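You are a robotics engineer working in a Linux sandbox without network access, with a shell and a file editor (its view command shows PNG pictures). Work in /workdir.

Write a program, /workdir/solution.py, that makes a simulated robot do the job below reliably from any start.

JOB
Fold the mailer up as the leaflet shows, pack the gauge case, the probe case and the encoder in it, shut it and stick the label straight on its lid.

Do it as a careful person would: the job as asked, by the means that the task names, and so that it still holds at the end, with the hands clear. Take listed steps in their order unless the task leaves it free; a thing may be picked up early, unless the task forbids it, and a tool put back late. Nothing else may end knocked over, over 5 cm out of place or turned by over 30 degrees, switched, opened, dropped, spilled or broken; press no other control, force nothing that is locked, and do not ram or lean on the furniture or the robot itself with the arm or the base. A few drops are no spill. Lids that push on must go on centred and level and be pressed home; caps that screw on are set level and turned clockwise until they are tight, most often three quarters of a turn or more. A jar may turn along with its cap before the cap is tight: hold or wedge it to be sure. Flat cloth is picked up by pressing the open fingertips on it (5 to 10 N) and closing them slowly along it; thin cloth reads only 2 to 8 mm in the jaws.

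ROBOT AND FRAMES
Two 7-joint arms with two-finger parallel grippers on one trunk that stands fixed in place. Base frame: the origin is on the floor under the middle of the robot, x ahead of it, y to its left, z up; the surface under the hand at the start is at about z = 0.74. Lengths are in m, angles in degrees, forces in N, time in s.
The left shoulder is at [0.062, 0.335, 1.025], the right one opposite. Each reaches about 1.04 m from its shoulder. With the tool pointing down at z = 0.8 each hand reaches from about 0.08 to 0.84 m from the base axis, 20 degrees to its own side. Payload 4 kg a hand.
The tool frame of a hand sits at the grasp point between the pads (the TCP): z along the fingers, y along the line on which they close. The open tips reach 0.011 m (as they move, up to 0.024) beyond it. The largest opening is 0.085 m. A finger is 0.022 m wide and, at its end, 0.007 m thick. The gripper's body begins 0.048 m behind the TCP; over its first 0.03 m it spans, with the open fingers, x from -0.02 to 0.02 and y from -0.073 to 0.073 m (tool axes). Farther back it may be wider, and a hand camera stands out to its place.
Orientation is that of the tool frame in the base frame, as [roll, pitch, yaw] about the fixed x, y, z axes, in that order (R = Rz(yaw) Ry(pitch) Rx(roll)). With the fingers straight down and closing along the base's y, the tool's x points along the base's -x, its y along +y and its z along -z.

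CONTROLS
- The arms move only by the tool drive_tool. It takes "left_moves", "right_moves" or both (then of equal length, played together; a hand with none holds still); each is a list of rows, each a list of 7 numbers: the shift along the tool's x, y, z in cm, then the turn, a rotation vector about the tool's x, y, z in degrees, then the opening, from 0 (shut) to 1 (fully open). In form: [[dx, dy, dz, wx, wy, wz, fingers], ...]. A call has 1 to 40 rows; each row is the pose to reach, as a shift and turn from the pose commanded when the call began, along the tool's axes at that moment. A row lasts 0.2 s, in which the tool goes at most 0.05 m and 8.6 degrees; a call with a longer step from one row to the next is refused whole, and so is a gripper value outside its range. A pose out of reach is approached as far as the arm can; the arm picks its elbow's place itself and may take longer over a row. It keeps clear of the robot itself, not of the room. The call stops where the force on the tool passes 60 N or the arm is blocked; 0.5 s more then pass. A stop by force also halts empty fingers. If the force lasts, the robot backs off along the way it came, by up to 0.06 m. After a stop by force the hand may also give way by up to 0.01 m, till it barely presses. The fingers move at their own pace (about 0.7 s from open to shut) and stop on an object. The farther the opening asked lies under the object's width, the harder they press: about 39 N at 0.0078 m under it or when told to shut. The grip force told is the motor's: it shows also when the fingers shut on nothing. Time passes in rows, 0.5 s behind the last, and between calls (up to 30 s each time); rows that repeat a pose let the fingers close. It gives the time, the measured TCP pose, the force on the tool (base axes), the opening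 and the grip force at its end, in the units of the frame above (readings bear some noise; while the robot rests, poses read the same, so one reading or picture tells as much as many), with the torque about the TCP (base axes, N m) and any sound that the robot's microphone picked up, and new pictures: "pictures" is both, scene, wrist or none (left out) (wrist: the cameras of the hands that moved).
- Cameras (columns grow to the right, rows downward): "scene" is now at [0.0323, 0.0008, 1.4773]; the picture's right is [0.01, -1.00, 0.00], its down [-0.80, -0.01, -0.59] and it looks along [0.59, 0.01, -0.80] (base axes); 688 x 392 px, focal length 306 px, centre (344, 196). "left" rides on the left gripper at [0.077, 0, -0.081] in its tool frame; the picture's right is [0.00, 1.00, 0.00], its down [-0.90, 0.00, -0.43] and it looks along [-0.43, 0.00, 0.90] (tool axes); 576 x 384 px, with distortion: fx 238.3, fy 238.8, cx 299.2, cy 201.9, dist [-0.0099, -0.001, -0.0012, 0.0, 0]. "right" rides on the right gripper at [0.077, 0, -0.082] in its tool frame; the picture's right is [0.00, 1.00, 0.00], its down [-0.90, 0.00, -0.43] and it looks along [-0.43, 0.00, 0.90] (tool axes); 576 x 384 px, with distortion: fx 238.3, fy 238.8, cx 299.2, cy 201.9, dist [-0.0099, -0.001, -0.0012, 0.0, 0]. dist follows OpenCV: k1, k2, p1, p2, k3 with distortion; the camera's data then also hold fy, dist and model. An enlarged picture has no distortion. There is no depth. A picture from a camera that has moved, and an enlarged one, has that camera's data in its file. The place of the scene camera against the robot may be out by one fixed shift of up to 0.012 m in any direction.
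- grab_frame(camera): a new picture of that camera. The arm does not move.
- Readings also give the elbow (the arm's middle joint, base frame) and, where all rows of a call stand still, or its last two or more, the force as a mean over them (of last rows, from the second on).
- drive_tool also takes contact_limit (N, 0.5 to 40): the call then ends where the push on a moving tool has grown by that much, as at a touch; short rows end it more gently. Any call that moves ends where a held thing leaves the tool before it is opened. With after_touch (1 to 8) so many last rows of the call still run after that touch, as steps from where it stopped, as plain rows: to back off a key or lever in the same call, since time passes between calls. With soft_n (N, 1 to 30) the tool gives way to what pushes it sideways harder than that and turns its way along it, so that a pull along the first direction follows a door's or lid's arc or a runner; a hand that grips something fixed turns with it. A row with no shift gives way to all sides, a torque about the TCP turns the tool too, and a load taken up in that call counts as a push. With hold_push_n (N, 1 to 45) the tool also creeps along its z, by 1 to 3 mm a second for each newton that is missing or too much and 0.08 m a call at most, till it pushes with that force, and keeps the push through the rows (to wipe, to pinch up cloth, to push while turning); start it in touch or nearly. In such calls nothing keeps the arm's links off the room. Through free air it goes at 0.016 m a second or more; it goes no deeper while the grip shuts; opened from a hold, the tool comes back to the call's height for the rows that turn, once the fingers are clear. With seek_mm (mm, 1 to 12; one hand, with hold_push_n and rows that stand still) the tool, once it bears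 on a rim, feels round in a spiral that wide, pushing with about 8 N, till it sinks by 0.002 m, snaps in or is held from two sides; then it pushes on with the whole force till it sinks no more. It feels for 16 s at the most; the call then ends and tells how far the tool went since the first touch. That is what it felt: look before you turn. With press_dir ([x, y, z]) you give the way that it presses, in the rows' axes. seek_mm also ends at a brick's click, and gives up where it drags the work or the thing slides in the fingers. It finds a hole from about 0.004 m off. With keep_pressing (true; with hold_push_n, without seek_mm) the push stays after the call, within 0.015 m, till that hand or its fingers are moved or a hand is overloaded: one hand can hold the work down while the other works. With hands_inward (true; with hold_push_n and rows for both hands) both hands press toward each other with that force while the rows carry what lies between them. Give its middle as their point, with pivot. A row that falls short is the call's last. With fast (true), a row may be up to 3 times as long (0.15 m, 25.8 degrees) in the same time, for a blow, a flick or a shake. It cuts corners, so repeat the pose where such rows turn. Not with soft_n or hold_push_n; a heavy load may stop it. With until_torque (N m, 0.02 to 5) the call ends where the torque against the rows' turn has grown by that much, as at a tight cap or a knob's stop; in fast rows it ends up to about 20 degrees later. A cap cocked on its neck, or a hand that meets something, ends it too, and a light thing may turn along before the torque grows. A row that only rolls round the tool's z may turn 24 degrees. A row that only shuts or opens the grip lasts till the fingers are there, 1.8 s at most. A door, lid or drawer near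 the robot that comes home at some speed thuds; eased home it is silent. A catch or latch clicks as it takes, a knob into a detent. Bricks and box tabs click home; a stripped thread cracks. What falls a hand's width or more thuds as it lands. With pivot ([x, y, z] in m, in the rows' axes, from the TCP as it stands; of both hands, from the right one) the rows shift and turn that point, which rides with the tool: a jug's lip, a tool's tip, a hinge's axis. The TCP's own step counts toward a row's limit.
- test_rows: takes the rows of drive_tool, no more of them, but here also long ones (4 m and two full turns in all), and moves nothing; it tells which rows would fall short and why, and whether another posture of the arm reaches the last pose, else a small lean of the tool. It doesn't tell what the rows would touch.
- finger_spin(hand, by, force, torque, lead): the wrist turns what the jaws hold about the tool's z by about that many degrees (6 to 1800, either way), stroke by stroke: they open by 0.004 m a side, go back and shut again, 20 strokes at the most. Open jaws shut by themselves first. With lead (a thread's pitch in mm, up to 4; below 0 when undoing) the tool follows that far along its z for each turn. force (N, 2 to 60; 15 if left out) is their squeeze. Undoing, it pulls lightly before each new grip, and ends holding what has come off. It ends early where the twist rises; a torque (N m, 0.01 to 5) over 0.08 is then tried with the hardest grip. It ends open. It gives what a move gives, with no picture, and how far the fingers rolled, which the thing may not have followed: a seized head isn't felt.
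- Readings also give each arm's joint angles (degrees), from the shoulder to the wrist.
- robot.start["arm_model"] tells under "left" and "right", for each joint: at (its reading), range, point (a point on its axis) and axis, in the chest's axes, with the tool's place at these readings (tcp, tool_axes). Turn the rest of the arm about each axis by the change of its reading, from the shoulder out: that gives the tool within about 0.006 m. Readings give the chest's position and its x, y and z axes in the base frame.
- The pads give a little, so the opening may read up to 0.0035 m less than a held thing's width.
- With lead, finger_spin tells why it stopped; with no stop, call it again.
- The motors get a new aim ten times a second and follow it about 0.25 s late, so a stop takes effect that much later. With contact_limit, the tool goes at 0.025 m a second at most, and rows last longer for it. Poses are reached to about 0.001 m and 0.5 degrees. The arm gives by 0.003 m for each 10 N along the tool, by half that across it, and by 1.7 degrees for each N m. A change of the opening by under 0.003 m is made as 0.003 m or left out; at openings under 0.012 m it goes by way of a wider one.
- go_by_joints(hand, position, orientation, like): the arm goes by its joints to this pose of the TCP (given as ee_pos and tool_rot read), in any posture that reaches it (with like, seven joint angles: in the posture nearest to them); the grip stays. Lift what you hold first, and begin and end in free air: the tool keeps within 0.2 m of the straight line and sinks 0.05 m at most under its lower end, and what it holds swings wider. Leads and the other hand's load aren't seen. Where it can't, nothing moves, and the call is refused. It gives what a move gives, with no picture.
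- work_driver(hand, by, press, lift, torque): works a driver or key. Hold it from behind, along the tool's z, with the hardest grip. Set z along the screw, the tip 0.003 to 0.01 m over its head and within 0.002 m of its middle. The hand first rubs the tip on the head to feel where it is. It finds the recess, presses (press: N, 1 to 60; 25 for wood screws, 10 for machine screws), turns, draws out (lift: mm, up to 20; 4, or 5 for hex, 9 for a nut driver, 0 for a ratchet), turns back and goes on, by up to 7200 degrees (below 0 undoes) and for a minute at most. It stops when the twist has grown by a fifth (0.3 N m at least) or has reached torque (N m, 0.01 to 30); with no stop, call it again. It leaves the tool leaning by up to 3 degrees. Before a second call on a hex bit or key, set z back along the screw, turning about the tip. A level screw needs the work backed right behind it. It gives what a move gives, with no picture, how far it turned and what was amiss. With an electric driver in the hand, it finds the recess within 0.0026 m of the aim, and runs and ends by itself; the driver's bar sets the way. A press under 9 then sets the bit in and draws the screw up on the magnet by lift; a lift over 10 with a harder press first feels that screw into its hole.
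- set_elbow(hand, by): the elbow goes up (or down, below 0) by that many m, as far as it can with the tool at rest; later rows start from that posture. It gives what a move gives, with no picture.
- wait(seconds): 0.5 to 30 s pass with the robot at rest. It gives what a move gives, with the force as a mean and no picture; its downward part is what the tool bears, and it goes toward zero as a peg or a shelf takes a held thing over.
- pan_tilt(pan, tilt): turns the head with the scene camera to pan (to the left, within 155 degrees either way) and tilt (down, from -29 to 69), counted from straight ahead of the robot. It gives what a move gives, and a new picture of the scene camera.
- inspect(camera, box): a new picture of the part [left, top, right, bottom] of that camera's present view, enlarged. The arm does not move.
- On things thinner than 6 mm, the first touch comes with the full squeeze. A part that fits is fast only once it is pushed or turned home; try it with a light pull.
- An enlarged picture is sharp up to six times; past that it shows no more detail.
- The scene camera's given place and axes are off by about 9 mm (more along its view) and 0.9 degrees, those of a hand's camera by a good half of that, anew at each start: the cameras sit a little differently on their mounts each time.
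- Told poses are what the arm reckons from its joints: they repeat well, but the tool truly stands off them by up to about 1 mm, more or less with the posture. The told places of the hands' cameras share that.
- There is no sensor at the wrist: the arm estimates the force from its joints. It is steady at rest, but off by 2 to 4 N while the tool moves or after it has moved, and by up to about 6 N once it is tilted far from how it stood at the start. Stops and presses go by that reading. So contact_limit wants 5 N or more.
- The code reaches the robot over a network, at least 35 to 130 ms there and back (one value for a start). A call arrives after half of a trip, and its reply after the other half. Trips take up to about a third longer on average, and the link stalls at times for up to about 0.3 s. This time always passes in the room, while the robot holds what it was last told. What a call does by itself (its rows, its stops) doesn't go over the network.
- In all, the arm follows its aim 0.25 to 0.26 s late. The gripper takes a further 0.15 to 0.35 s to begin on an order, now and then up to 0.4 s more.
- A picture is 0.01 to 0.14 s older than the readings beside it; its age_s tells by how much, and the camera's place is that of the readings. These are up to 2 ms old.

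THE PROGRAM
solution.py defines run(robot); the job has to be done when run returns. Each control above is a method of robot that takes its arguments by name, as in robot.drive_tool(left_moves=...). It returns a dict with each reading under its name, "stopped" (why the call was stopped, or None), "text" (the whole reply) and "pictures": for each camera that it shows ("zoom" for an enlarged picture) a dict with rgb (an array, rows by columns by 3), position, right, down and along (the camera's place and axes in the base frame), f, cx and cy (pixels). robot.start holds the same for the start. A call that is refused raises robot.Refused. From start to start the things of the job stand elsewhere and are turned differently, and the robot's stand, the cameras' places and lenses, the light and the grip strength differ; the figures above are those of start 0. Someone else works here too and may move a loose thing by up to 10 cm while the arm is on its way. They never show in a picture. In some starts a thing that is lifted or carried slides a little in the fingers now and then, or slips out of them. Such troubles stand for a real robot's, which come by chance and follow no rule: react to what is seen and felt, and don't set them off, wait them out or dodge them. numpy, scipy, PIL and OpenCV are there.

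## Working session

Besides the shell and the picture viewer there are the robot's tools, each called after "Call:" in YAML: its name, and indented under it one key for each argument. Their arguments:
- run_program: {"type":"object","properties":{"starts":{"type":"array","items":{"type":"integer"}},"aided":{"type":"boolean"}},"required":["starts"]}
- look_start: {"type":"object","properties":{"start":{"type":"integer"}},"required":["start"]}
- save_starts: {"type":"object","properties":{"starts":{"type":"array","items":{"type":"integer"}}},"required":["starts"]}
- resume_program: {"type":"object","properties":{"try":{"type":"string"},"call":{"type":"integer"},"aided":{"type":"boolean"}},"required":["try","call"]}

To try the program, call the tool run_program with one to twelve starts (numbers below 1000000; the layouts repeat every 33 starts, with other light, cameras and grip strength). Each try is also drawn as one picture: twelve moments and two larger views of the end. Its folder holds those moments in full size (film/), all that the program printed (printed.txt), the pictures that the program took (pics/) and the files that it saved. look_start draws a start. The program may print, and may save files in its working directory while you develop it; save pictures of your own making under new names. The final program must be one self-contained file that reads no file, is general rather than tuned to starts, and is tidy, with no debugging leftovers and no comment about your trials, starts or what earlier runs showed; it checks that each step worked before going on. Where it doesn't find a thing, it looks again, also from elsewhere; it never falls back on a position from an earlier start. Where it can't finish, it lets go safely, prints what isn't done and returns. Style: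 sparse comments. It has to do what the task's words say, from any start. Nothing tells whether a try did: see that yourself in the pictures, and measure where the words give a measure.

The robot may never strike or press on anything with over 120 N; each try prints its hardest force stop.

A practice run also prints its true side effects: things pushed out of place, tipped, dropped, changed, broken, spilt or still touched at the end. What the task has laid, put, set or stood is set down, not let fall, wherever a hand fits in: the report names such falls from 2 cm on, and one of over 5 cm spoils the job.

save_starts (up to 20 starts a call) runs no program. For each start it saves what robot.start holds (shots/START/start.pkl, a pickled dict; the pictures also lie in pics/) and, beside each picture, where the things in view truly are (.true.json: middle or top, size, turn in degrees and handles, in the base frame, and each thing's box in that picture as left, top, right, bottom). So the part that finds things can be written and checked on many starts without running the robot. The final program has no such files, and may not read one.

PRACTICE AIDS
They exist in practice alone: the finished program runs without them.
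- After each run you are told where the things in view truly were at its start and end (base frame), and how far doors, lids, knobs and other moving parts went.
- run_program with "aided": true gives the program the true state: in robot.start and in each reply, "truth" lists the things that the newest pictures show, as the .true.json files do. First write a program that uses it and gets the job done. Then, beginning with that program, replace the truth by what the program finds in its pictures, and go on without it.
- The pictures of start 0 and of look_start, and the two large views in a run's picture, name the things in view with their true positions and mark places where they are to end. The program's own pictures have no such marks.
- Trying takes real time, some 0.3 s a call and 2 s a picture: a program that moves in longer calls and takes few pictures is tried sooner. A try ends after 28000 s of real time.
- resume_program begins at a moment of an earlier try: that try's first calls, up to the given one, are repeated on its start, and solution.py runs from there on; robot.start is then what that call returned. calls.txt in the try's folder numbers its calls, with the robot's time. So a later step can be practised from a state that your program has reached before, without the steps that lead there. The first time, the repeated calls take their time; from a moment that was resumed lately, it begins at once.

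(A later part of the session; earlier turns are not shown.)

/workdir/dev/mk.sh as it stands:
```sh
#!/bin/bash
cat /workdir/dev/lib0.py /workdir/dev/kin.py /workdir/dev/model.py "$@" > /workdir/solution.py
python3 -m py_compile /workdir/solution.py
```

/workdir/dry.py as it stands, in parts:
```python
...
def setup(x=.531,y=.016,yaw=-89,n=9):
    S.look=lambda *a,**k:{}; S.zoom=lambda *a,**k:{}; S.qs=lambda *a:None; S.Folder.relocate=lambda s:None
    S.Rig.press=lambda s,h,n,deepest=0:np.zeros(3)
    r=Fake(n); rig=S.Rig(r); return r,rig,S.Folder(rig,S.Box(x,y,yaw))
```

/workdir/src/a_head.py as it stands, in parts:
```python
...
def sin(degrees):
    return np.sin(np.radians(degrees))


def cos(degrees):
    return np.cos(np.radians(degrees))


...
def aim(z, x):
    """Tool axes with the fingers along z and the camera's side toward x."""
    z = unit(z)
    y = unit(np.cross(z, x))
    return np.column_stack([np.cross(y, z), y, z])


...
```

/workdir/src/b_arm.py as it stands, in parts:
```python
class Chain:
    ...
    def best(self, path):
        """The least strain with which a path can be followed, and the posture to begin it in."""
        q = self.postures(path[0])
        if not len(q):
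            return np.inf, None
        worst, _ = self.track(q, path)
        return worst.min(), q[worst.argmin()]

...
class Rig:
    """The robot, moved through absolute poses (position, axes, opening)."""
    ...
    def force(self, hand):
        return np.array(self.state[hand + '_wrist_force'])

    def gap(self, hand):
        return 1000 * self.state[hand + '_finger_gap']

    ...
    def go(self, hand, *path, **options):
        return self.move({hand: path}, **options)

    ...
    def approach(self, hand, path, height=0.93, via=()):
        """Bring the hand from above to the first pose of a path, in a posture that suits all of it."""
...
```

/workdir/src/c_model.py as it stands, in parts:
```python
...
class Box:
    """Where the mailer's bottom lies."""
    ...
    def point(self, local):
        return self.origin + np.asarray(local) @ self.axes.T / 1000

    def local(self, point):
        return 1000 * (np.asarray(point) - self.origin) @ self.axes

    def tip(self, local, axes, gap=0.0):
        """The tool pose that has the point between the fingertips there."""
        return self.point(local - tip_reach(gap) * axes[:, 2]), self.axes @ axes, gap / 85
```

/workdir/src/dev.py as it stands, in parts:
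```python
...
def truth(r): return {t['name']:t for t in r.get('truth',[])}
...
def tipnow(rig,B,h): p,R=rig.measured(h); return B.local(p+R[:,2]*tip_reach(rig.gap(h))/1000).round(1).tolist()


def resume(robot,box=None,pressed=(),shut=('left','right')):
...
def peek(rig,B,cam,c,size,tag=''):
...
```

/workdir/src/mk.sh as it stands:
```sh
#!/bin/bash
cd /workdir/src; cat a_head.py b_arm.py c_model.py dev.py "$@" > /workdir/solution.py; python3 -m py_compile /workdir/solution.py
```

View /tmp/v.png

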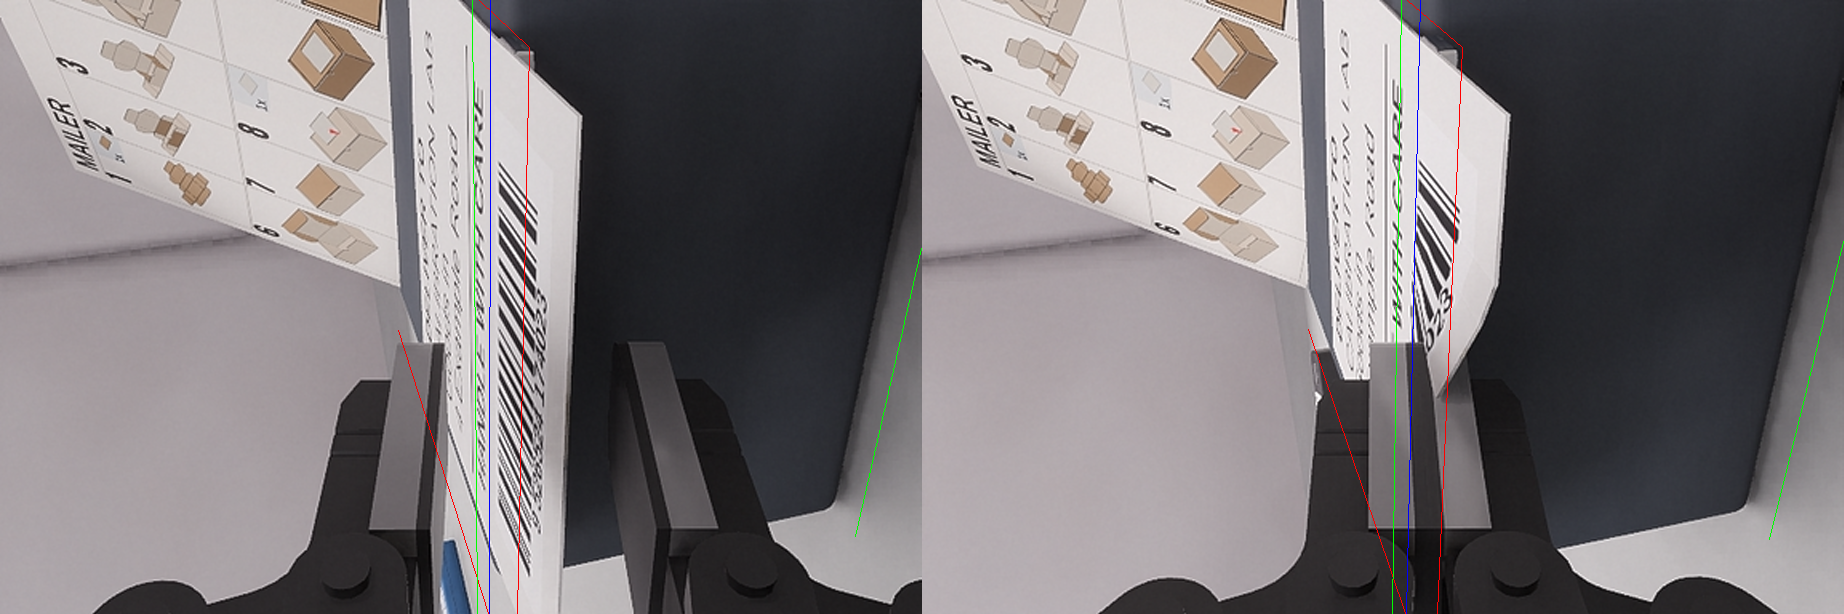

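```bash
cd /workdir/src; cat > t1.py <<'E'

def run(robot):
    rig,f=resume(robot,shut=['left'])
    L=Box(.756,-.344,-51)
    for tag,p,ax in (('top',(0,-60,130),aim([0,.42,-.9],-Y)),('side',(-130,-40,140),aim([.95,0,-.3],Z))):
        rig.approach('right',[L.tip(p,ax,85)],.95)
        peek(rig,L,'right',(0,0,60),110,tag)
        print(truth(rig.robot.grab_frame(camera='right')))
    peek(rig,L,'scene',(0,0,70),110,'scene')
E
./mk.sh d_fold.py t1.py; cd ..; python3 - <<'E'
from dry import *
r,rig,f=setup(); L=S.Box(.756,-.344,-51); X,Y,Z=np.eye(3)
for p,ax in (((0,-60,130),S.aim([0,.42,-.9],-Y)),((0,-60,130),S.aim([0,.42,-.9],Y)),((-130,-40,140),S.aim([.95,0,-.3],Z)),((-130,-40,60),S.aim([.7,0,-.7],Z)),((130,-40,60),S.aim([-.7,0,-.7],Z)),((-60,-70,40),S.aim([.5,.3,-.8],-Z))):
    print(rig.chain['right'].best([L.tip(p,ax,85)])[0])
E
```

```text
0.0005832295864953153
0.0005551775268279851
0.04566214562797151
0.03499357298937146
inf
0.0293113573899061
```

```bash
cd /workdir/src; sed -i "s/(('top',(0,-60,130),aim(\[0,.42,-.9\],-Y)),('side',(-130,-40,140),aim(\[.95,0,-.3\],Z)))/(('top',(0,-60,140),aim([0,.42,-.9],Y)),('side',(-150,-30,80),aim([.9,0,-.43],Y)))/" t1.py; ./mk.sh d_fold.py t1.py; cd ..;  python3 - <<'E'
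from dry import *
r,rig,f=setup(); L=S.Box(.756,-.344,-51); X,Y,Z=np.eye(3)
for p,ax in (((0,-60,140),S.aim([0,.42,-.9],Y)),((-150,-30,80),S.aim([.9,0,-.43],Y)),((-150,-30,70),S.aim([.96,0,-.25],Y)),((-150,-30,70),S.aim([.96,0,-.25],-Y))):
    print(rig.chain['right'].best([L.tip(p,ax,85)])[0])
E
```

```text
0.0005524001665271677
0.049087578963224965
0.04403920066195652
0.0438823960962815
```

Call:
resume_program:
  try: "043_start9"
  call: 414
  aided: true

```text
start 9: the program ran to its end; ended at 627 s after 15 calls; force stops 0; side effects: none; picture: runs/047_start9/film.png
truly, at the start (base frame, m): mailer middle [0.535, 0.012, 0.741], turned -88.0 degrees; gauge case middle [0.569, 0.414, 0.748], turned -107.0 degrees; mailer inside top [0.539, 0.012, 0.743], turned -88.0 degrees; probe case middle [0.703, 0.259, 0.748], turned -161.0 degrees; encoder middle [0.857, 0.192, 0.748], turned 159.0 degrees; label middle [0.756, -0.344, 0.815], turned -51.0 degrees; mailer right front ear middle [0.438, -0.128, 0.741], turned to -0.0 degrees (shut 90.0, open 0.0); mailer left front ear middle [0.427, 0.142, 0.741], turned to -0.0 degrees (shut 90.0, open 0.0); mailer right wall top middle [0.543, -0.175, 0.741], turned to 0.0 degrees (shut 90.0, open 0.0); mailer right outer wall middle [0.541, -0.134, 0.741], turned to -0.0 degrees (shut 90.0, open 0.0); mailer right inner wall middle [0.545, -0.215, 0.741], turned to 0.0 degrees (shut 90.0, open 0.0); mailer left wall top middle [0.527, 0.198, 0.741], turned to 0.0 degrees (shut 90.0, open 0.0); mailer left inner wall middle [0.525, 0.239, 0.741], turned to 0.0 degrees (shut 90.0, open 0.0); mailer left outer wall middle [0.529, 0.157, 0.741], turned to -0.0 degrees (shut 90.0, open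 0.0); mailer front wall middle [0.431, 0.007, 0.741], turned to 0.0 degrees (shut 90.0, open 0.0); mailer right back ear middle [0.643, -0.119, 0.741], turned to 0.0 degrees (shut 90.0, open 0.0)
truly, at the end (base frame, m): gauge case middle [0.569, 0.414, 0.748], turned -107.0 degrees; probe case middle [0.703, 0.259, 0.748], turned -161.0 degrees; encoder middle [0.857, 0.192, 0.748], turned 159.0 degrees; label middle [0.756, -0.344, 0.815], turned -51.0 degrees; label feeder middle [0.781, -0.324, 0.777], turned -51.0 degrees; mailer right wall top middle [0.528, -0.089, 0.817], turned to 88.8 degrees (shut 90.0, open 0.0); mailer right inner wall middle [0.528, -0.085, 0.78], turned to 90.7 degrees (shut 90.0, open 0.0); mailer left wall top middle [0.525, 0.122, 0.816], turned to 92.2 degrees (shut 90.0, open 0.0); mailer back wall middle [0.592, 0.017, 0.779], turned to 91.0 degrees (shut 90.0, open 0.0); mailer lid middle [0.527, 0.016, 0.814], turned to 91.0 degrees (shut 90.0, open 0.0); mailer left front ear middle [0.488, 0.121, 0.778], turned to 89.6 degrees (shut 90.0, open 0.0); mailer left outer wall middle [0.525, 0.125, 0.779], turned to 89.7 degrees (shut 90.0, open 0.0); mailer left lid wing middle [0.526, 0.112, 0.786], turned to 92.5 degrees (shut 90.0, open 0.0); mailer left inner wall middle [0.525, 0.118, 0.779], turned to 87.3 degrees (shut 90.0, open 0.0); mailer tuck flap middle [0.463, 0.015, 0.778], turned to 88.7 degrees (shut 90.0, open 0.0); mailer front wall middle [0.46, 0.015, 0.779], turned to 89.3 degrees (shut 90.0, open 0.0)
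truly, parts that move: mailer right front ear turns from 90 (shut) to 0 (open) degrees: -0 at the start, -0 to 89.6 on the way, 89.6 at the end; mailer left front ear turns from 90 (shut) to 0 (open) degrees: -0 at the start, -0 to 89.6 on the way, 89.6 at the end; mailer right wall top turns from 90 (shut) to 0 (open) degrees: 0 at the start, 0 to 88.8 on the way, 88.8 at the end; mailer right outer wall turns from 90 (shut) to 0 (open) degrees: -0 at the start, -0 to 89.6 on the way, 89.6 at the end; mailer right inner wall turns from 90 (shut) to 0 (open) degrees: 0 at the start, 0 to 90.7 on the way, 90.7 at the end; mailer left wall top turns from 90 (shut) to 0 (open) degrees: 0 at the start, 0 to 92.2 on the way, 92.2 at the end; mailer left inner wall turns from 90 (shut) to 0 (open) degrees: 0 at the start, 0 to 87.3 on the way, 87.3 at the end; mailer left outer wall turns from 90 (shut) to 0 (open) degrees: -0 at the start, -0 to 89.7 on the way, 89.7 at the end
18, 0.075], 'yaw': -51.0, 'tilt': 0, 'foot_top_z': [0.74, 0.815]}, 'mailer right wall top': {'name': 'mailer right wall top', 'centre': [0.528, -0.089, 0.817], 'moves': 'turns', 'axis': [-1.0, -0.02, 0.0], 'pivot': [0.528, -0.092, 0.816], 'now': 88.8, 'shut_open': [90.0, 0.0]}, 'mailer right inner wall': {'name': 'mailer right inner wall', 'centre': [0.528, -0.085, 0.78], 'handles': [[0.528, -0.084, 0.75]], 'moves': 'turns', 'axis': [-1.0, -0.02, 0.0], 'pivot': [0.528, -0.086, 0.817], 'now': 90.7, 'shut_open': [90.0, 0.0]}, 'mailer back wall': {'name': 'mailer back wall', 'centre': [0.592, 0.017, 0.779], 'moves': 'turns', 'axis': [0.02, -1.0, 0.0], 'pivot': [0.593, 0.017, 0.741], 'now': 91.0, 'shut_open': [90.0, 0.0]}, 'mailer left wall top': {'name': 'mailer left wall top', 'centre': [0.525, 0.122, 0.816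], 'moves': 'turns', 'axis': [1.0, 0.02, 0.0], 'pivot': [0.525, 0.125, 0.816], 'now': 92.2, 'shut_open': [90.0, 0.0]}, 'mailer lid': {'name': 'mailer lid', 'centre': [0.527, 0.016, 0.814], 'moves': 'turns', 'axis': [0.02, -1.0, 0.0], 'pivot': [0.592, 0.017, 0.816], 'now': 91.0, 'shut_open': [90.0, 0.0]}, 'mailer left front ear': {'name': 'mailer left front ear', 'centre': [0.488, 0.121, 0.778], 'handles': [[0.513, 0.122, 0.774]], 'moves': 'turns', 'axis': [0.01, 0.0, -1.0], 'pivot': [0.458, 0.12, 0.78], 'now': 89.6, 'shut_open': [90.0, 0.0]}, 'mailer left outer wall': {'name': 'mailer left outer wall', 'centre': [0.525, 0.125, 0.779], 'moves': 'turns', 'axis': [1.0, 0.02, 0.0], 'pivot': [0.525, 0.125, 0.741], 'now': 89.7, 'shut_open': [90.0, 0.0]}, 'mailer left lid wing': {'name': 'mailer left lid wing', 'centre': [0.526, 0.112, 0.786], 'handles': [[0.514, 0.111, 0.756]], 'moves': 'turns', 'axis': [-1.0, -0.02, -0.04], 'pivot': [0.527, 0.113, 0.814], 'now': 92.5, 'shut_open': [90.0, 0.0]}, 'mailer left inner wall': {'name': 'mailer left inner wall', 'centre': [0.525, 0.118, 0.779], 'handles': [[0.525, 0.117, 0.75]], 'moves': 'turns', 'axis': [1.0, 0.02, 0.0], 'pivot': [0.525, 0.118, 0.816], 'now': 87.3, 'shut_open': [90.0, 0.0]}, 'mailer tuck flap': {'name': 'mailer tuck flap', 'centre': [0.463, 0.015, 0.778], 'handles': [[0.463, 0.015, 0.752]], 'moves': 'turns', 'axis': [0.02, -1.0, 0.0], 'pivot': [0.462, 0.015, 0.812], 'now': 88.7, 'shut_open': [90.0, 0.0]}, 'mailer front wall': {'name': 'mailer front wall', 'centre': [0.46, 0.015, 0.779], 'moves': 'turns', 'axis': [-0.02, 1.0, 0.0], 'pivot': [0.46, 0.015, 0.741], 'now': 89.3, 'shut_open': [90.0, 0.0]}}
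```

```bash
cd /workdir; cat > /tmp/ov.py <<'E'
import json,cv2,numpy as np,glob,sys
from dry import S
L=S.Box(.756,-.344,-51)
out=[]
for fn in sorted(glob.glob('runs/047_start9/pics/*_zoom.json'))[-3:]:
    c=json.load(open(fn)); im=cv2.imread(fn[:-4]+'png')
    c={k:np.array(v) if isinstance(v,list) else v for k,v in c.items()}
    def P(p):
        d=L.point(p)-c['position']; z=d@c['along']; return (int((c['cx']+c['f']*d@c['right']/z)),int((c['cy']+c['f']*d@c['down']/z)))
    sq=[(-50,-50,75),(50,-50,75),(50,50,75),(-50,50,75)]; s2=[(-60,-27,75),(60,-27,75),(60,91,75),(-60,91,75)]
    for q,col in ((sq,(0,0,255)),(s2,(0,255,0))):
        for a,b in zip(q,q[1:]+q[:1]): cv2.line(im,P(a),P(b),col,1)
    for a in s2: cv2.line(im,P(a),P((a[0],a[1],0)),(0,255,0),1)
    out.append(im[:384]); print(L.local(c['position']),im.shape)
cv2.imwrite('/tmp/v.png',np.hstack(out))
E
PYTHONPATH=. python3 /tmp/ov.py
```

```text
Traceback (most recent call last):
  File "/tmp/ov.py", line 1, in <module>
    import json,cv2,numpy as np,glob,sys
ModuleNotFoundError: No module named 'cv2'
```

View /tmp/v.png

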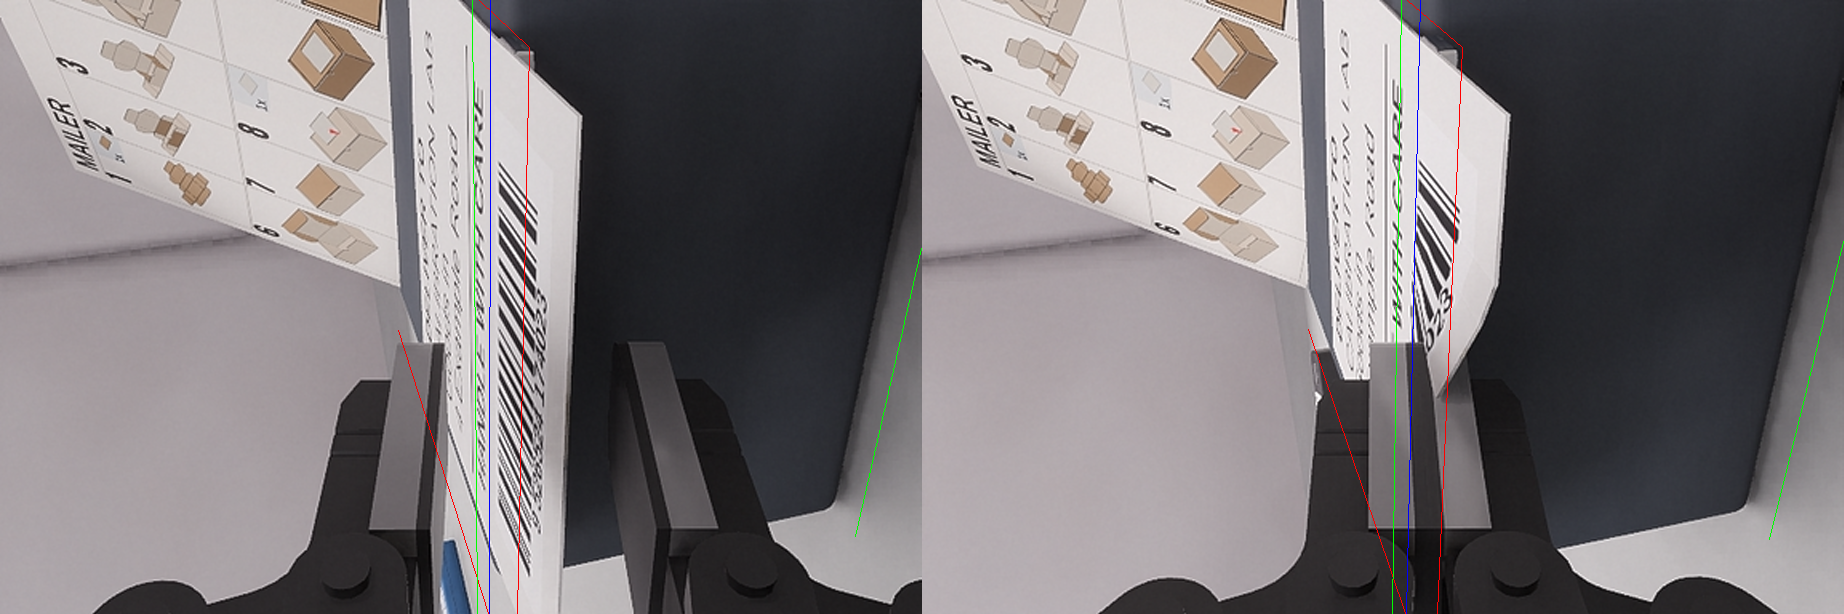

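```bash
cd /workdir; python3 - < /tmp/ov.py
```

```text
[ -1.01115949 -28.26194538 255.9       ] (384, 576, 3)
[-233.19923907   47.94084789  120.8       ] (384, 576, 3)
[-720.95952755 -342.25934559  742.1       ] (392, 688, 3)
```

View /tmp/v.png

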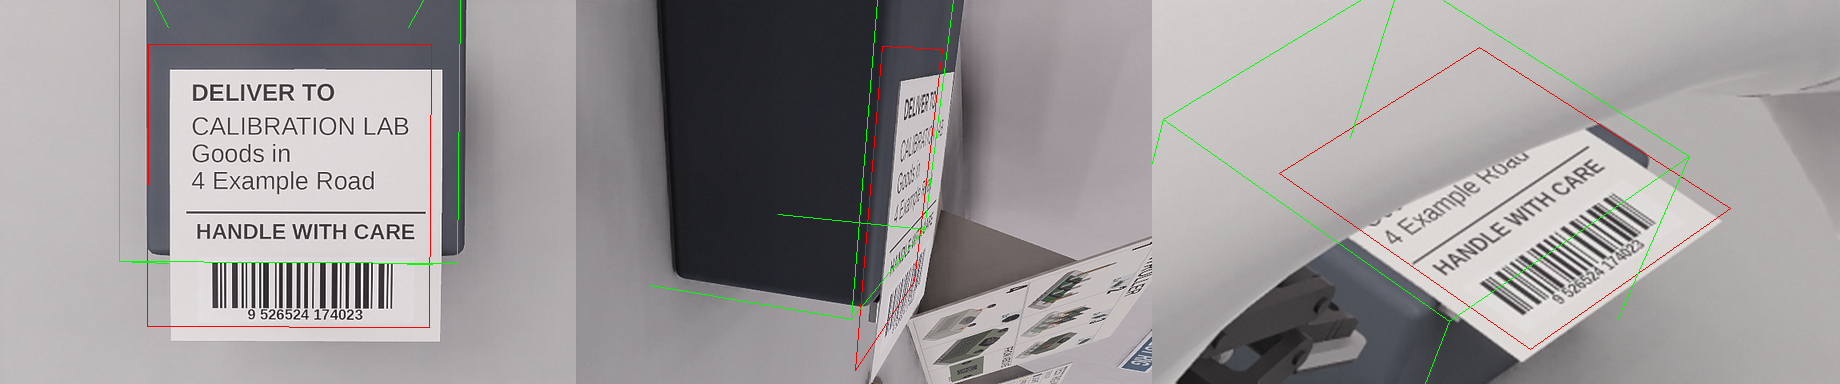

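```bash
cd /workdir/src; cat > t1.py <<'E'

def lab(rig,tag,B=None):
    r=rig.robot.grab_frame(camera='scene'); t=truth(r).get('label')
    print(' ',tag,'gap',round(rig.gap('right'),1),np.round(rig.force('right')@B.axes).astype(int).tolist(),tipnow(rig,B,'right'),t and (B.local(t['centre']).round().astype(int).tolist(),t['tilt'],t['foot_top_z']))
def run(robot):
    rig,f=resume(robot,shut=['left'])
    L=Box(.756,-.344,-51); phi=5
    ax=aim([0,cos(phi),-sin(phi)],X)
    path=[L.tip((0,-90,78),ax,24),L.tip((0,-44,75),ax,24),L.tip((0,-44,75),ax,0),L.tip((0,-20,160),ax,0)]
    rig.approach('right',path,.92); rig.go('right',path[1],step=.015); lab(rig,'in',L)
    rig.go('right',path[2],dwell=4); lab(rig,'shut',L); peek(rig,L,'right',(0,-30,75),70,'shut')
    for y,z in ((-44,80),(-42,86),(-38,93),(-32,102),(-22,115),(-10,135),(0,160),(0,200)):
        rig.go('right',L.tip((0,y,z),ax,0),step=.005); lab(rig,(y,z),L)
        if z in (93,115,160,200): peek(rig,L,'right',(0,y+15,z-10),90,z)
        if np.linalg.norm(rig.force('right'))>13: break
    peek(rig,L,'scene',(0,-20,100),130,'scene')
E
./mk.sh d_fold.py t1.py
```

```text
(no output)
```

Call:
resume_program:
  try: "043_start9"
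  call: 414
  aided: true

```text
start 9: the program ran to its end; ended at 638 s after 37 calls; force stops 0; side effects: none; picture: runs/048_start9/film.png
truly, at the start (base frame, m): mailer middle [0.535, 0.012, 0.741], turned -88.0 degrees; gauge case middle [0.569, 0.414, 0.748], turned -107.0 degrees; mailer inside top [0.539, 0.012, 0.743], turned -88.0 degrees; probe case middle [0.703, 0.259, 0.748], turned -161.0 degrees; encoder middle [0.857, 0.192, 0.748], turned 159.0 degrees; label middle [0.756, -0.344, 0.815], turned -51.0 degrees; mailer right front ear middle [0.438, -0.128, 0.741], turned to -0.0 degrees (shut 90.0, open 0.0); mailer left front ear middle [0.427, 0.142, 0.741], turned to -0.0 degrees (shut 90.0, open 0.0); mailer right wall top middle [0.543, -0.175, 0.741], turned to 0.0 degrees (shut 90.0, open 0.0); mailer right outer wall middle [0.541, -0.134, 0.741], turned to -0.0 degrees (shut 90.0, open 0.0); mailer right inner wall middle [0.545, -0.215, 0.741], turned to 0.0 degrees (shut 90.0, open 0.0); mailer left wall top middle [0.527, 0.198, 0.741], turned to 0.0 degrees (shut 90.0, open 0.0); mailer left inner wall middle [0.525, 0.239, 0.741], turned to 0.0 degrees (shut 90.0, open 0.0); mailer left outer wall middle [0.529, 0.157, 0.741], turned to -0.0 degrees (shut 90.0, open 0.0); mailer front wall middle [0.431, 0.007, 0.741], turned to 0.0 degrees (shut 90.0, open 0.0); mailer right back ear middle [0.643, -0.119, 0.741], turned to 0.0 degrees (shut 90.0, open 0.0)
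truly, at the end (base frame, m): gauge case middle [0.569, 0.414, 0.748], turned -107.0 degrees; probe case middle [0.703, 0.259, 0.748], turned -161.0 degrees; encoder middle [0.857, 0.192, 0.748], turned 159.0 degrees; label middle [0.756, -0.344, 0.815], turned -51.0 degrees; label feeder middle [0.781, -0.324, 0.777], turned -51.0 degrees; mailer left wall top middle [0.525, 0.122, 0.816], turned to 92.2 degrees (shut 90.0, open 0.0); mailer left front ear middle [0.488, 0.121, 0.778], turned to 89.6 degrees (shut 90.0, open 0.0); mailer left outer wall middle [0.525, 0.125, 0.779], turned to 89.7 degrees (shut 90.0, open 0.0); mailer left lid wing middle [0.526, 0.112, 0.786], turned to 92.5 degrees (shut 90.0, open 0.0); mailer left inner wall middle [0.525, 0.118, 0.779], turned to 87.3 degrees (shut 90.0, open 0.0); mailer lid middle [0.527, 0.016, 0.814], turned to 91.0 degrees (shut 90.0, open 0.0); mailer front wall middle [0.46, 0.015, 0.779], turned to 89.3 degrees (shut 90.0, open 0.0); mailer tuck flap middle [0.463, 0.015, 0.778], turned to 88.7 degrees (shut 90.0, open 0.0); mailer right wall top middle [0.528, -0.089, 0.817], turned to 88.8 degrees (shut 90.0, open 0.0); mailer right inner wall middle [0.528, -0.085, 0.78], turned to 90.7 degrees (shut 90.0, open 0.0); mailer back wall middle [0.592, 0.017, 0.779], turned to 91.0 degrees (shut 90.0, open 0.0)
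truly, parts that move: mailer right front ear turns from 90 (shut) to 0 (open) degrees: -0 at the start, -0 to 89.6 on the way, 89.6 at the end; mailer left front ear turns from 90 (shut) to 0 (open) degrees: -0 at the start, -0 to 89.6 on the way, 89.6 at the end; mailer right wall top turns from 90 (shut) to 0 (open) degrees: 0 at the start, 0 to 88.8 on the way, 88.8 at the end; mailer right outer wall turns from 90 (shut) to 0 (open) degrees: -0 at the start, -0 to 89.6 on the way, 89.6 at the end; mailer right inner wall turns from 90 (shut) to 0 (open) degrees: 0 at the start, 0 to 90.7 on the way, 90.7 at the end; mailer left wall top turns from 90 (shut) to 0 (open) degrees: 0 at the start, 0 to 92.2 on the way, 92.2 at the end; mailer left inner wall turns from 90 (shut) to 0 (open) degrees: 0 at the start, 0 to 87.3 on the way, 87.3 at the end; mailer left outer wall turns from 90 (shut) to 0 (open) degrees: -0 at the start, -0 to 89.7 on the way, 89.7 at the end
  resume t603  [0, 0] None  liw=87 llw=92 lid=91 rlw=91 tf=89
   > r by joints 0.0 1.9 
  in gap 23.9 [-3, -2, 1] [-1.3, -44.5, 74.3] ([0, 0, 75], 0, [0.814, 0.816])
  shut gap 0.7 [-2, -3, 3] [-1.2, -44.5, 75.5] ([0, 0, 75], 0, [0.814, 0.816])
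  (-44, 80) gap 0.4 [-2, -1, -1] [-1.1, -44.1, 78.6] ([0, 0, 77], 0, [0.814, 0.819])
  (-42, 86) gap 1.3 [-3, -4, -2] [-1.1, -43.5, 83.4] ([0, 0, 79], 0, [0.814, 0.825])
  (-38, 93) gap 2.0 [-5, -6, -3] [-1.1, -40.4, 91.4] ([0, 0, 84], 0, [0.814, 0.833])
  (-32, 102) gap 3.2 [-3, -8, -4] [-1.1, -34.1, 99.4] ([0, 0, 88], 0, [0.814, 0.841])
  (-22, 115) gap 2.3 [-3, -8, -8] [-1.2, -25.0, 109.7] ([0, 3, 94], 2, [0.817, 0.851])
   > r stopped in row 2 (right hand): the held thing left the tool; the commanded pose is now the measured one [-2.0, -1.0, -1.0]
  (-10, 135) gap 0.0 [-1, -2, 0] [-0.7, -10.3, 135.2] ([0, 0, 75], 0, [0.814, 0.816])
  (0, 160) gap 0.0 [-2, -2, 1] [-0.0, 0.1, 160.6] ([0, 0, 75], 0, [0.814, 0.816])
  (0, 200) gap 0.0 [-1, -2, 0] [-0.3, -0.0, 200.2] ([0, 0, 75], 0, [0.814, 0.816])
```

View /workdir/runs/048_start9/shots.png

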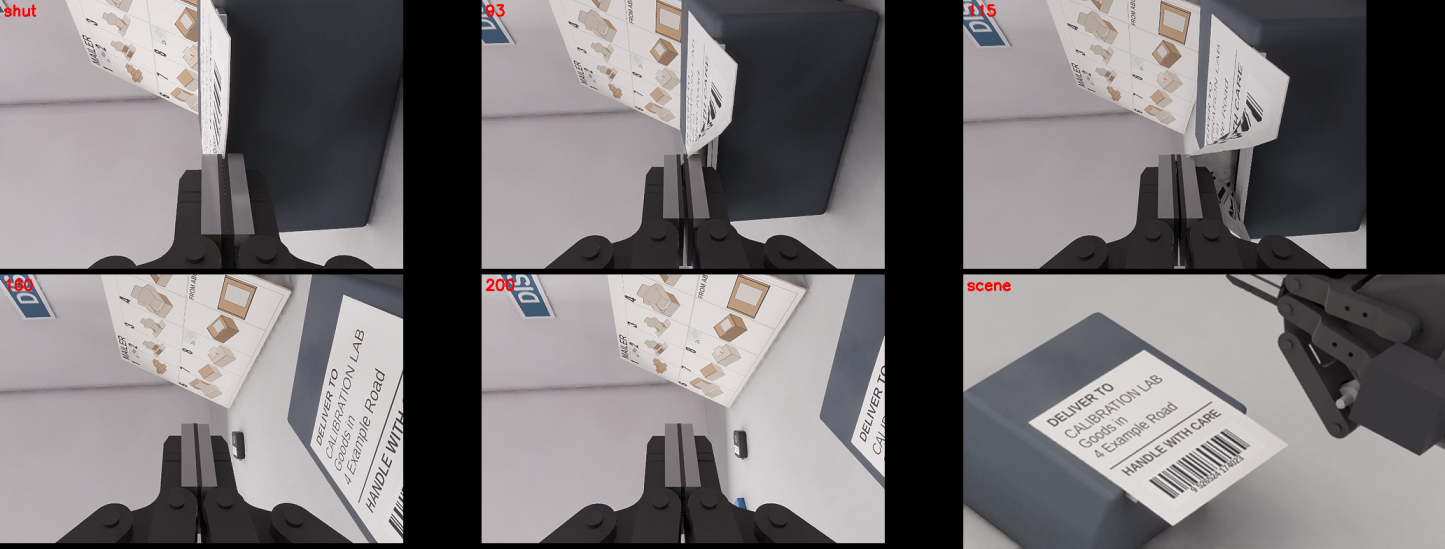

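```bash
cd /workdir; ls runs/048_start9/pics | grep zoom.png | tail -6; python3 -c "
import cv2,numpy as np,glob
f=sorted(glob.glob('runs/048_start9/pics/*_zoom.png'))[-6:]
a=[cv2.resize(cv2.imread(n)[0:384,200:576],None,fx=2.2,fy=2.2,interpolation=cv2.INTER_CUBIC) for n in f[1:3]]
cv2.imwrite('/tmp/v.png',np.hstack(a))"
```

```text
486_zoom.png
494_zoom.png
500_zoom.png
507_zoom.png
511_zoom.png
513_zoom.png
```

View /tmp/v.png

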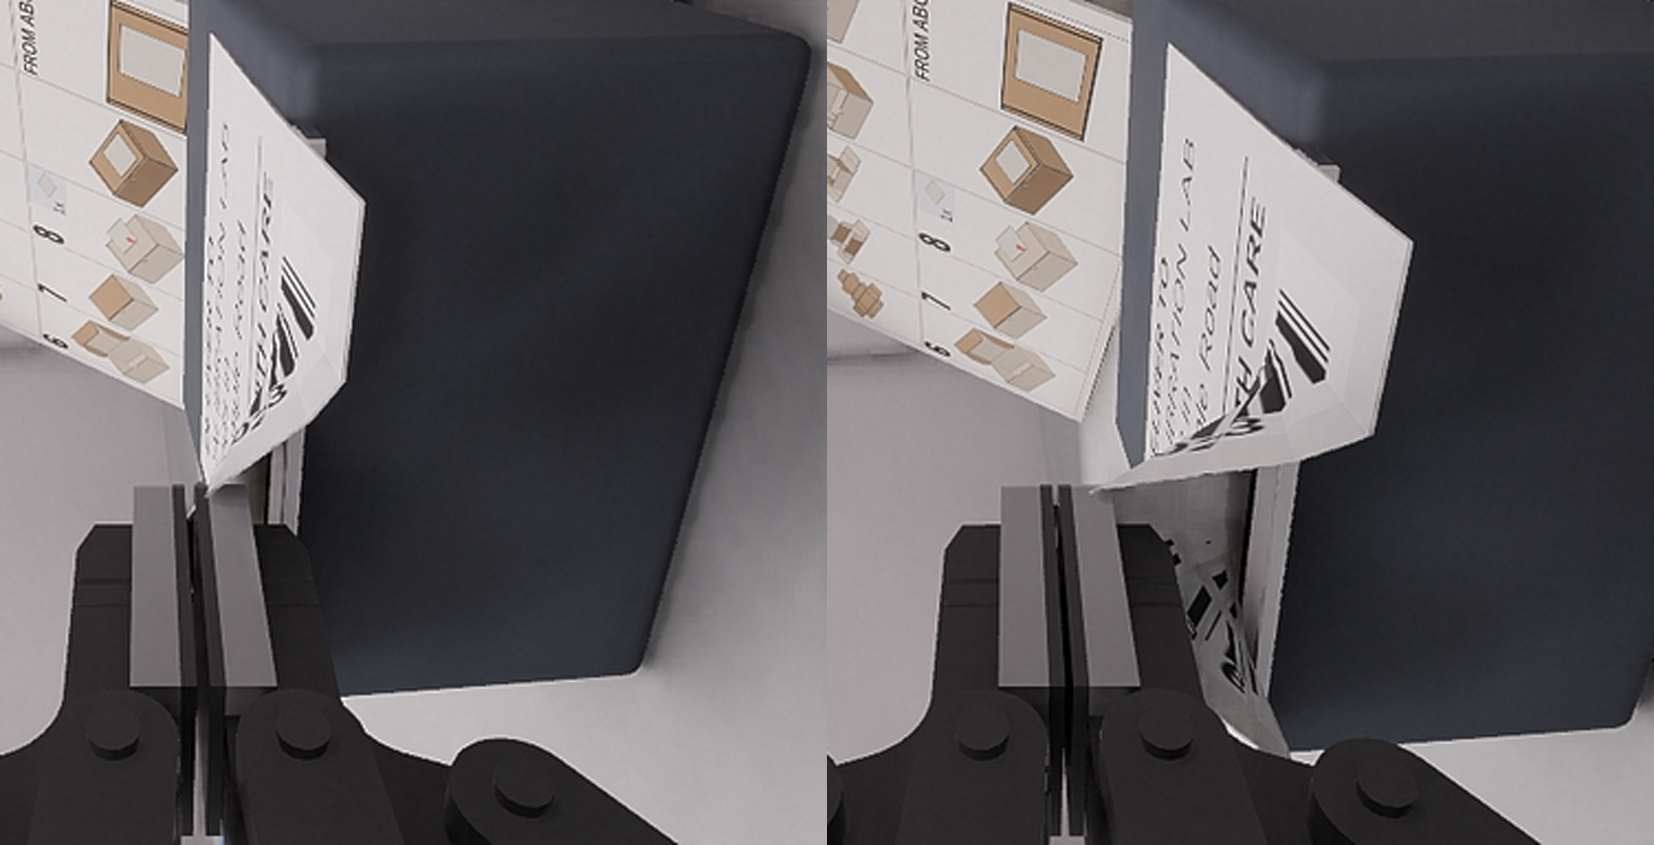

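```bash
cd /workdir/src; cat > t1.py <<'E'

def lab(rig,tag,B=None):
    r=rig.robot.grab_frame(camera='scene'); t=truth(r).get('label')
    print(' ',tag,'gap',round(rig.gap('right'),1),np.round(rig.force('right')@B.axes).astype(int).tolist(),tipnow(rig,B,'right'),t and (B.local(t['centre']).round().astype(int).tolist(),t['tilt'],t['foot_top_z']))
def run(robot):
    rig=Rig(robot)
    L=Box(.756,-.344,-51)
    def P(x,phi,pull=0,gap=0):
        d=np.array([0,-cos(phi),sin(phi)])
        return L.tip(np.array([x,-17,75])+(14+pull)*d,aim(-d,X),gap)
    for x in (0,-36):
        path=[P(x,3,60,24),P(x,3,0,24),P(x,3),P(x,45),P(x,90)]
        rig.approach('right',path,.92); rig.go('right',path[1],step=.015); lab(rig,'in',L)
        rig.go('right',path[2],dwell=4); lab(rig,'shut',L); a0=3
        for a in (45,90,115):
            rig.go('right',*(P(x,b) for b in np.arange(a0+5,a+1,5)),P(x,a),swing=5); a0=a; lab(rig,f'arc {a}',L); f0=rig.force('right')
            for pull in (3,6,9,12,16,20,30,45,60,90,130):
                rig.go('right',P(x,a,pull),step=.003); lab(rig,f'  pull {pull}',L)
                if np.linalg.norm(rig.force('right')-f0)>10: break
            peek(rig,L,'right',(x,-10,85),90,f'{x} {a}')
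            if pull>20: peek(rig,L,'scene',(0,-20,100),130,'scene'); return
            rig.go('right',P(x,a),step=.003)
        rig.go('right',*(P(x,b) for b in np.arange(a0-5,2,-5)),P(x,3),swing=5)
        rig.go('right',P(x,3,0,24),dwell=3); rig.go('right',P(x,3,60,24)); lab(rig,'out',L)
E
./mk.sh d_fold.py t1.py
```

```text
(no output)
```

Call:
run_program:
  starts: [9]
  aided: true

```text
start 9: the program ran to its end; ended at 77 s after 90 calls; force stops 0; side effects: pk label is still touched; picture: runs/049_start9/film.png
truly, at the start (base frame, m): mailer middle [0.535, 0.012, 0.741], turned -88.0 degrees; gauge case middle [0.569, 0.414, 0.748], turned -107.0 degrees; mailer inside top [0.539, 0.012, 0.743], turned -88.0 degrees; probe case middle [0.703, 0.259, 0.748], turned -161.0 degrees; encoder middle [0.857, 0.192, 0.748], turned 159.0 degrees; label middle [0.756, -0.344, 0.815], turned -51.0 degrees; mailer right front ear middle [0.438, -0.128, 0.741], turned to -0.0 degrees (shut 90.0, open 0.0); mailer left front ear middle [0.427, 0.142, 0.741], turned to -0.0 degrees (shut 90.0, open 0.0); mailer right wall top middle [0.543, -0.175, 0.741], turned to 0.0 degrees (shut 90.0, open 0.0); mailer right outer wall middle [0.541, -0.134, 0.741], turned to -0.0 degrees (shut 90.0, open 0.0); mailer right inner wall middle [0.545, -0.215, 0.741], turned to 0.0 degrees (shut 90.0, open 0.0); mailer left wall top middle [0.527, 0.198, 0.741], turned to 0.0 degrees (shut 90.0, open 0.0); mailer left inner wall middle [0.525, 0.239, 0.741], turned to 0.0 degrees (shut 90.0, open 0.0); mailer left outer wall middle [0.529, 0.157, 0.741], turned to -0.0 degrees (shut 90.0, open 0.0); mailer front wall middle [0.431, 0.007, 0.741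], turned to 0.0 degrees (shut 90.0, open 0.0); mailer right back ear middle [0.643, -0.119, 0.741], turned to 0.0 degrees (shut 90.0, open 0.0)
truly, at the end (base frame, m): mailer middle [0.535, 0.012, 0.741], turned -88.0 degrees; gauge case middle [0.569, 0.414, 0.748], turned -107.0 degrees; mailer inside top [0.539, 0.012, 0.743], turned -88.0 degrees; probe case middle [0.703, 0.259, 0.748], turned -161.0 degrees; encoder middle [0.857, 0.192, 0.748], turned 159.0 degrees; label middle [0.744, -0.359, 0.92], turned -51.0 degrees; label feeder middle [0.781, -0.324, 0.777], turned -51.0 degrees; mailer right inner wall middle [0.545, -0.215, 0.741], turned to 0.0 degrees (shut 90.0, open 0.0); mailer right back ear middle [0.643, -0.119, 0.741], turned to 0.0 degrees (shut 90.0, open 0.0); mailer right lid wing middle [0.747, -0.105, 0.741], turned to 0.0 degrees (shut 90.0, open 0.0); mailer left front ear middle [0.427, 0.142, 0.741], turned to -0.0 degrees (shut 90.0, open 0.0); mailer right wall top middle [0.543, -0.175, 0.741], turned to 0.0 degrees (shut 90.0, open 0.0); mailer left wall top middle [0.527, 0.198, 0.741], turned to 0.0 degrees (shut 90.0, open 0.0); mailer left inner wall middle [0.525, 0.239, 0.741], turned to 0.0 degrees (shut 90.0, open 0.0); mailer left outer wall middle [0.529, 0.157, 0.741], turned to -0.0 degrees (shut 90.0, open 0.0); mailer right outer wall middle [0.541, -0.134, 0.741], turned to -0.0 degrees (shut 90.0, open 0.0)
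truly, parts that move: mailer right front ear turns from 90 (shut) to 0 (open) degrees: -0 at the start, -0 to -0 on the way, -0 at the end; mailer left front ear turns from 90 (shut) to 0 (open) degrees: -0 at the start, -0 to -0 on the way, -0 at the end; mailer right wall top turns from 90 (shut) to 0 (open) degrees: 0 at the start, 0 to 0 on the way, 0 at the end; mailer right outer wall turns from 90 (shut) to 0 (open) degrees: -0 at the start, -0 to -0 on the way, -0 at the end; mailer right inner wall turns from 90 (shut) to 0 (open) degrees: 0 at the start, 0 to 0 on the way, 0 at the end; mailer left wall top turns from 90 (shut) to 0 (open) degrees: 0 at the start, 0 to 0 on the way, 0 at the end; mailer left inner wall turns from 90 (shut) to 0 (open) degrees: 0 at the start, 0 to 0 on the way, 0 at the end; mailer left outer wall turns from 90 (shut) to 0 (open) degrees: -0 at the start, -0 to -0 on the way, -0 at the end
, -17.3, 90.9] ([-1, -1, 92], 0, [0.814, 0.849])
    pull 6 gap 0.4 [0, -4, -3] [0.2, -17.2, 92.3] ([-1, -1, 92], 0, [0.814, 0.849])
    pull 9 gap 0.4 [-1, -3, -6] [0.2, -17.3, 94.7] ([-1, -1, 92], 0, [0.814, 0.849])
    pull 12 gap 0.4 [-1, -4, -7] [0.5, -17.1, 97.8] ([-1, -1, 92], 0, [0.814, 0.849])
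    pull 16 gap 0.4 [0, -1, -9] [0.5, -16.7, 101.8] ([-1, -1, 92], 0, [0.814, 0.849])
  arc 115 gap 0.4 [3, -1, 9] [1.4, -14.1, 97.6] ([-1, -1, 92], 0, [0.814, 0.849])
    pull 3 gap 0.4 [4, -1, 4] [1.1, -14.2, 96.7] ([-1, -1, 92], 0, [0.814, 0.849])
    pull 6 gap 0.4 [4, 0, 1] [0.7, -14.3, 96.7] ([-1, -1, 92], 0, [0.814, 0.849])
    pull 9 gap 0.4 [4, 0, -1] [0.0, -14.1, 97.6] ([-1, -1, 92], 0, [0.814, 0.849])
    pull 12 gap 0.4 [4, 0, -3] [-0.8, -14.3, 98.4] ([-1, -1, 92], 0, [0.814, 0.849])
   > r stopped in row 23 (right hand): the arm was blocked (forearm on something outside); the commanded pose is now the measured one [-1.0, -2.0, -4.0]
  out gap 23.9 [-1, -1, 2] [0.7, -90.7, 77.9] ([-1, -1, 75], 0, [0.814, 0.816])
   > r direct 0.1 
  in gap 23.9 [-2, -3, 1] [-35.1, -30.4, 75.6] ([-1, -1, 75], 0, [0.814, 0.816])
  shut gap 0.4 [-2, -3, 4] [-35.0, -30.5, 76.0] ([-1, -1, 76], 0, [0.814, 0.817])
  arc 45 gap 0.4 [-2, -3, 3] [-34.9, -27.0, 85.5] ([2, 2, 87], 0, [0.814, 0.839])
    pull 3 gap 0.4 [0, 2, -1] [-35.0, -27.0, 85.4] ([2, 2, 87], 0, [0.814, 0.839])
    pull 6 gap 0.4 [2, 7, -5] [-35.1, -27.1, 85.4] ([2, 2, 87], 0, [0.814, 0.839])
  arc 90 gap 0.4 [-1, -2, 2] [-34.7, -17.4, 90.7] ([6, 8, 92], 0, [0.814, 0.849])
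    pull 3 gap 0.4 [1, -2, -1] [-34.8, -17.4, 90.9] ([6, 8, 92], 0, [0.814, 0.849])
    pull 6 gap 0.4 [1, -2, -5] [-35.2, -17.3, 92.2] ([6, 8, 92], 0, [0.814, 0.849])
    pull 9 gap 0.4 [0, -1, -6] [-35.2, -17.5, 94.8] ([6, 8, 92], 0, [0.814, 0.85])
    pull 12 gap 0.4 [1, -1, -7] [-34.7, -17.5, 98.1] ([6, 8, 92], 0, [0.814, 0.85])
    pull 16 gap 0.4 [0, -1, -1] [-35.2, -17.3, 105.0] ([7, 7, 95], 11, [0.814, 0.856])
    pull 20 gap 0.4 [0, 0, -1] [-35.6, -17.6, 108.5] ([7, 7, 97], 19, [0.814, 0.86])
    pull 30 gap 0.4 [1, 1, 0] [-35.2, -17.1, 118.9] ([10, 6, 102], 23, [0.815, 0.868])
    pull 45 gap 0.4 [0, -1, -1] [-35.8, -17.5, 134.0] ([9, 3, 109], 36, [0.815, 0.883])
    pull 60 gap 0.4 [0, 0, -2] [-35.2, -17.6, 149.1] ([8, -3, 117], 53, [0.815, 0.898])
    pull 90 gap 0.4 [0, -1, -1] [-35.9, -18.2, 179.0] ([3, -18, 140], 90, [0.825, 0.935])
    pull 130 gap 0.4 [0, -1, 0] [-35.8, -18.5, 219.0] ([3, -18, 180], 89, [0.865, 0.975])
```

```bash
cd /workdir; head -14 runs/049_start9/printed.txt
```

```text
   > r by joints 0.1 2.0 
  in gap 23.6 [-2, -2, 2] [0.6, -29.8, 76.0] ([0, 0, 75], 0, [0.814, 0.816])
  shut gap 0.4 [-1, -2, 1] [0.5, -29.8, 76.7] ([0, 0, 76], 0, [0.814, 0.817])
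  arc 45 gap 0.4 [0, -4, 1] [0.9, -26.4, 85.4] ([0, 0, 87], 0, [0.814, 0.839])
    pull 3 gap 0.4 [2, 1, -4] [0.9, -26.5, 85.5] ([0, 0, 87], 0, [0.814, 0.839])
    pull 6 gap 0.4 [4, 5, -6] [0.6, -26.7, 85.5] ([-1, -1, 87], 0, [0.814, 0.839])
  arc 90 gap 0.4 [-2, -4, 2] [0.3, -17.3, 90.6] ([-1, -1, 92], 0, [0.814, 0.849])
    pull 3 gap 0.4 [0, -4, -1] [0.4, -17.3, 90.9] ([-1, -1, 92], 0, [0.814, 0.849])
    pull 6 gap 0.4 [0, -4, -3] [0.2, -17.2, 92.3] ([-1, -1, 92], 0, [0.814, 0.849])
    pull 9 gap 0.4 [-1, -3, -6] [0.2, -17.3, 94.7] ([-1, -1, 92], 0, [0.814, 0.849])
    pull 12 gap 0.4 [-1, -4, -7] [0.5, -17.1, 97.8] ([-1, -1, 92], 0, [0.814, 0.849])
    pull 16 gap 0.4 [0, -1, -9] [0.5, -16.7, 101.8] ([-1, -1, 92], 0, [0.814, 0.849])
  arc 115 gap 0.4 [3, -1, 9] [1.4, -14.1, 97.6] ([-1, -1, 92], 0, [0.814, 0.849])
    pull 3 gap 0.4 [4, -1, 4] [1.1, -14.2, 96.7] ([-1, -1, 92], 0, [0.814, 0.849])
```

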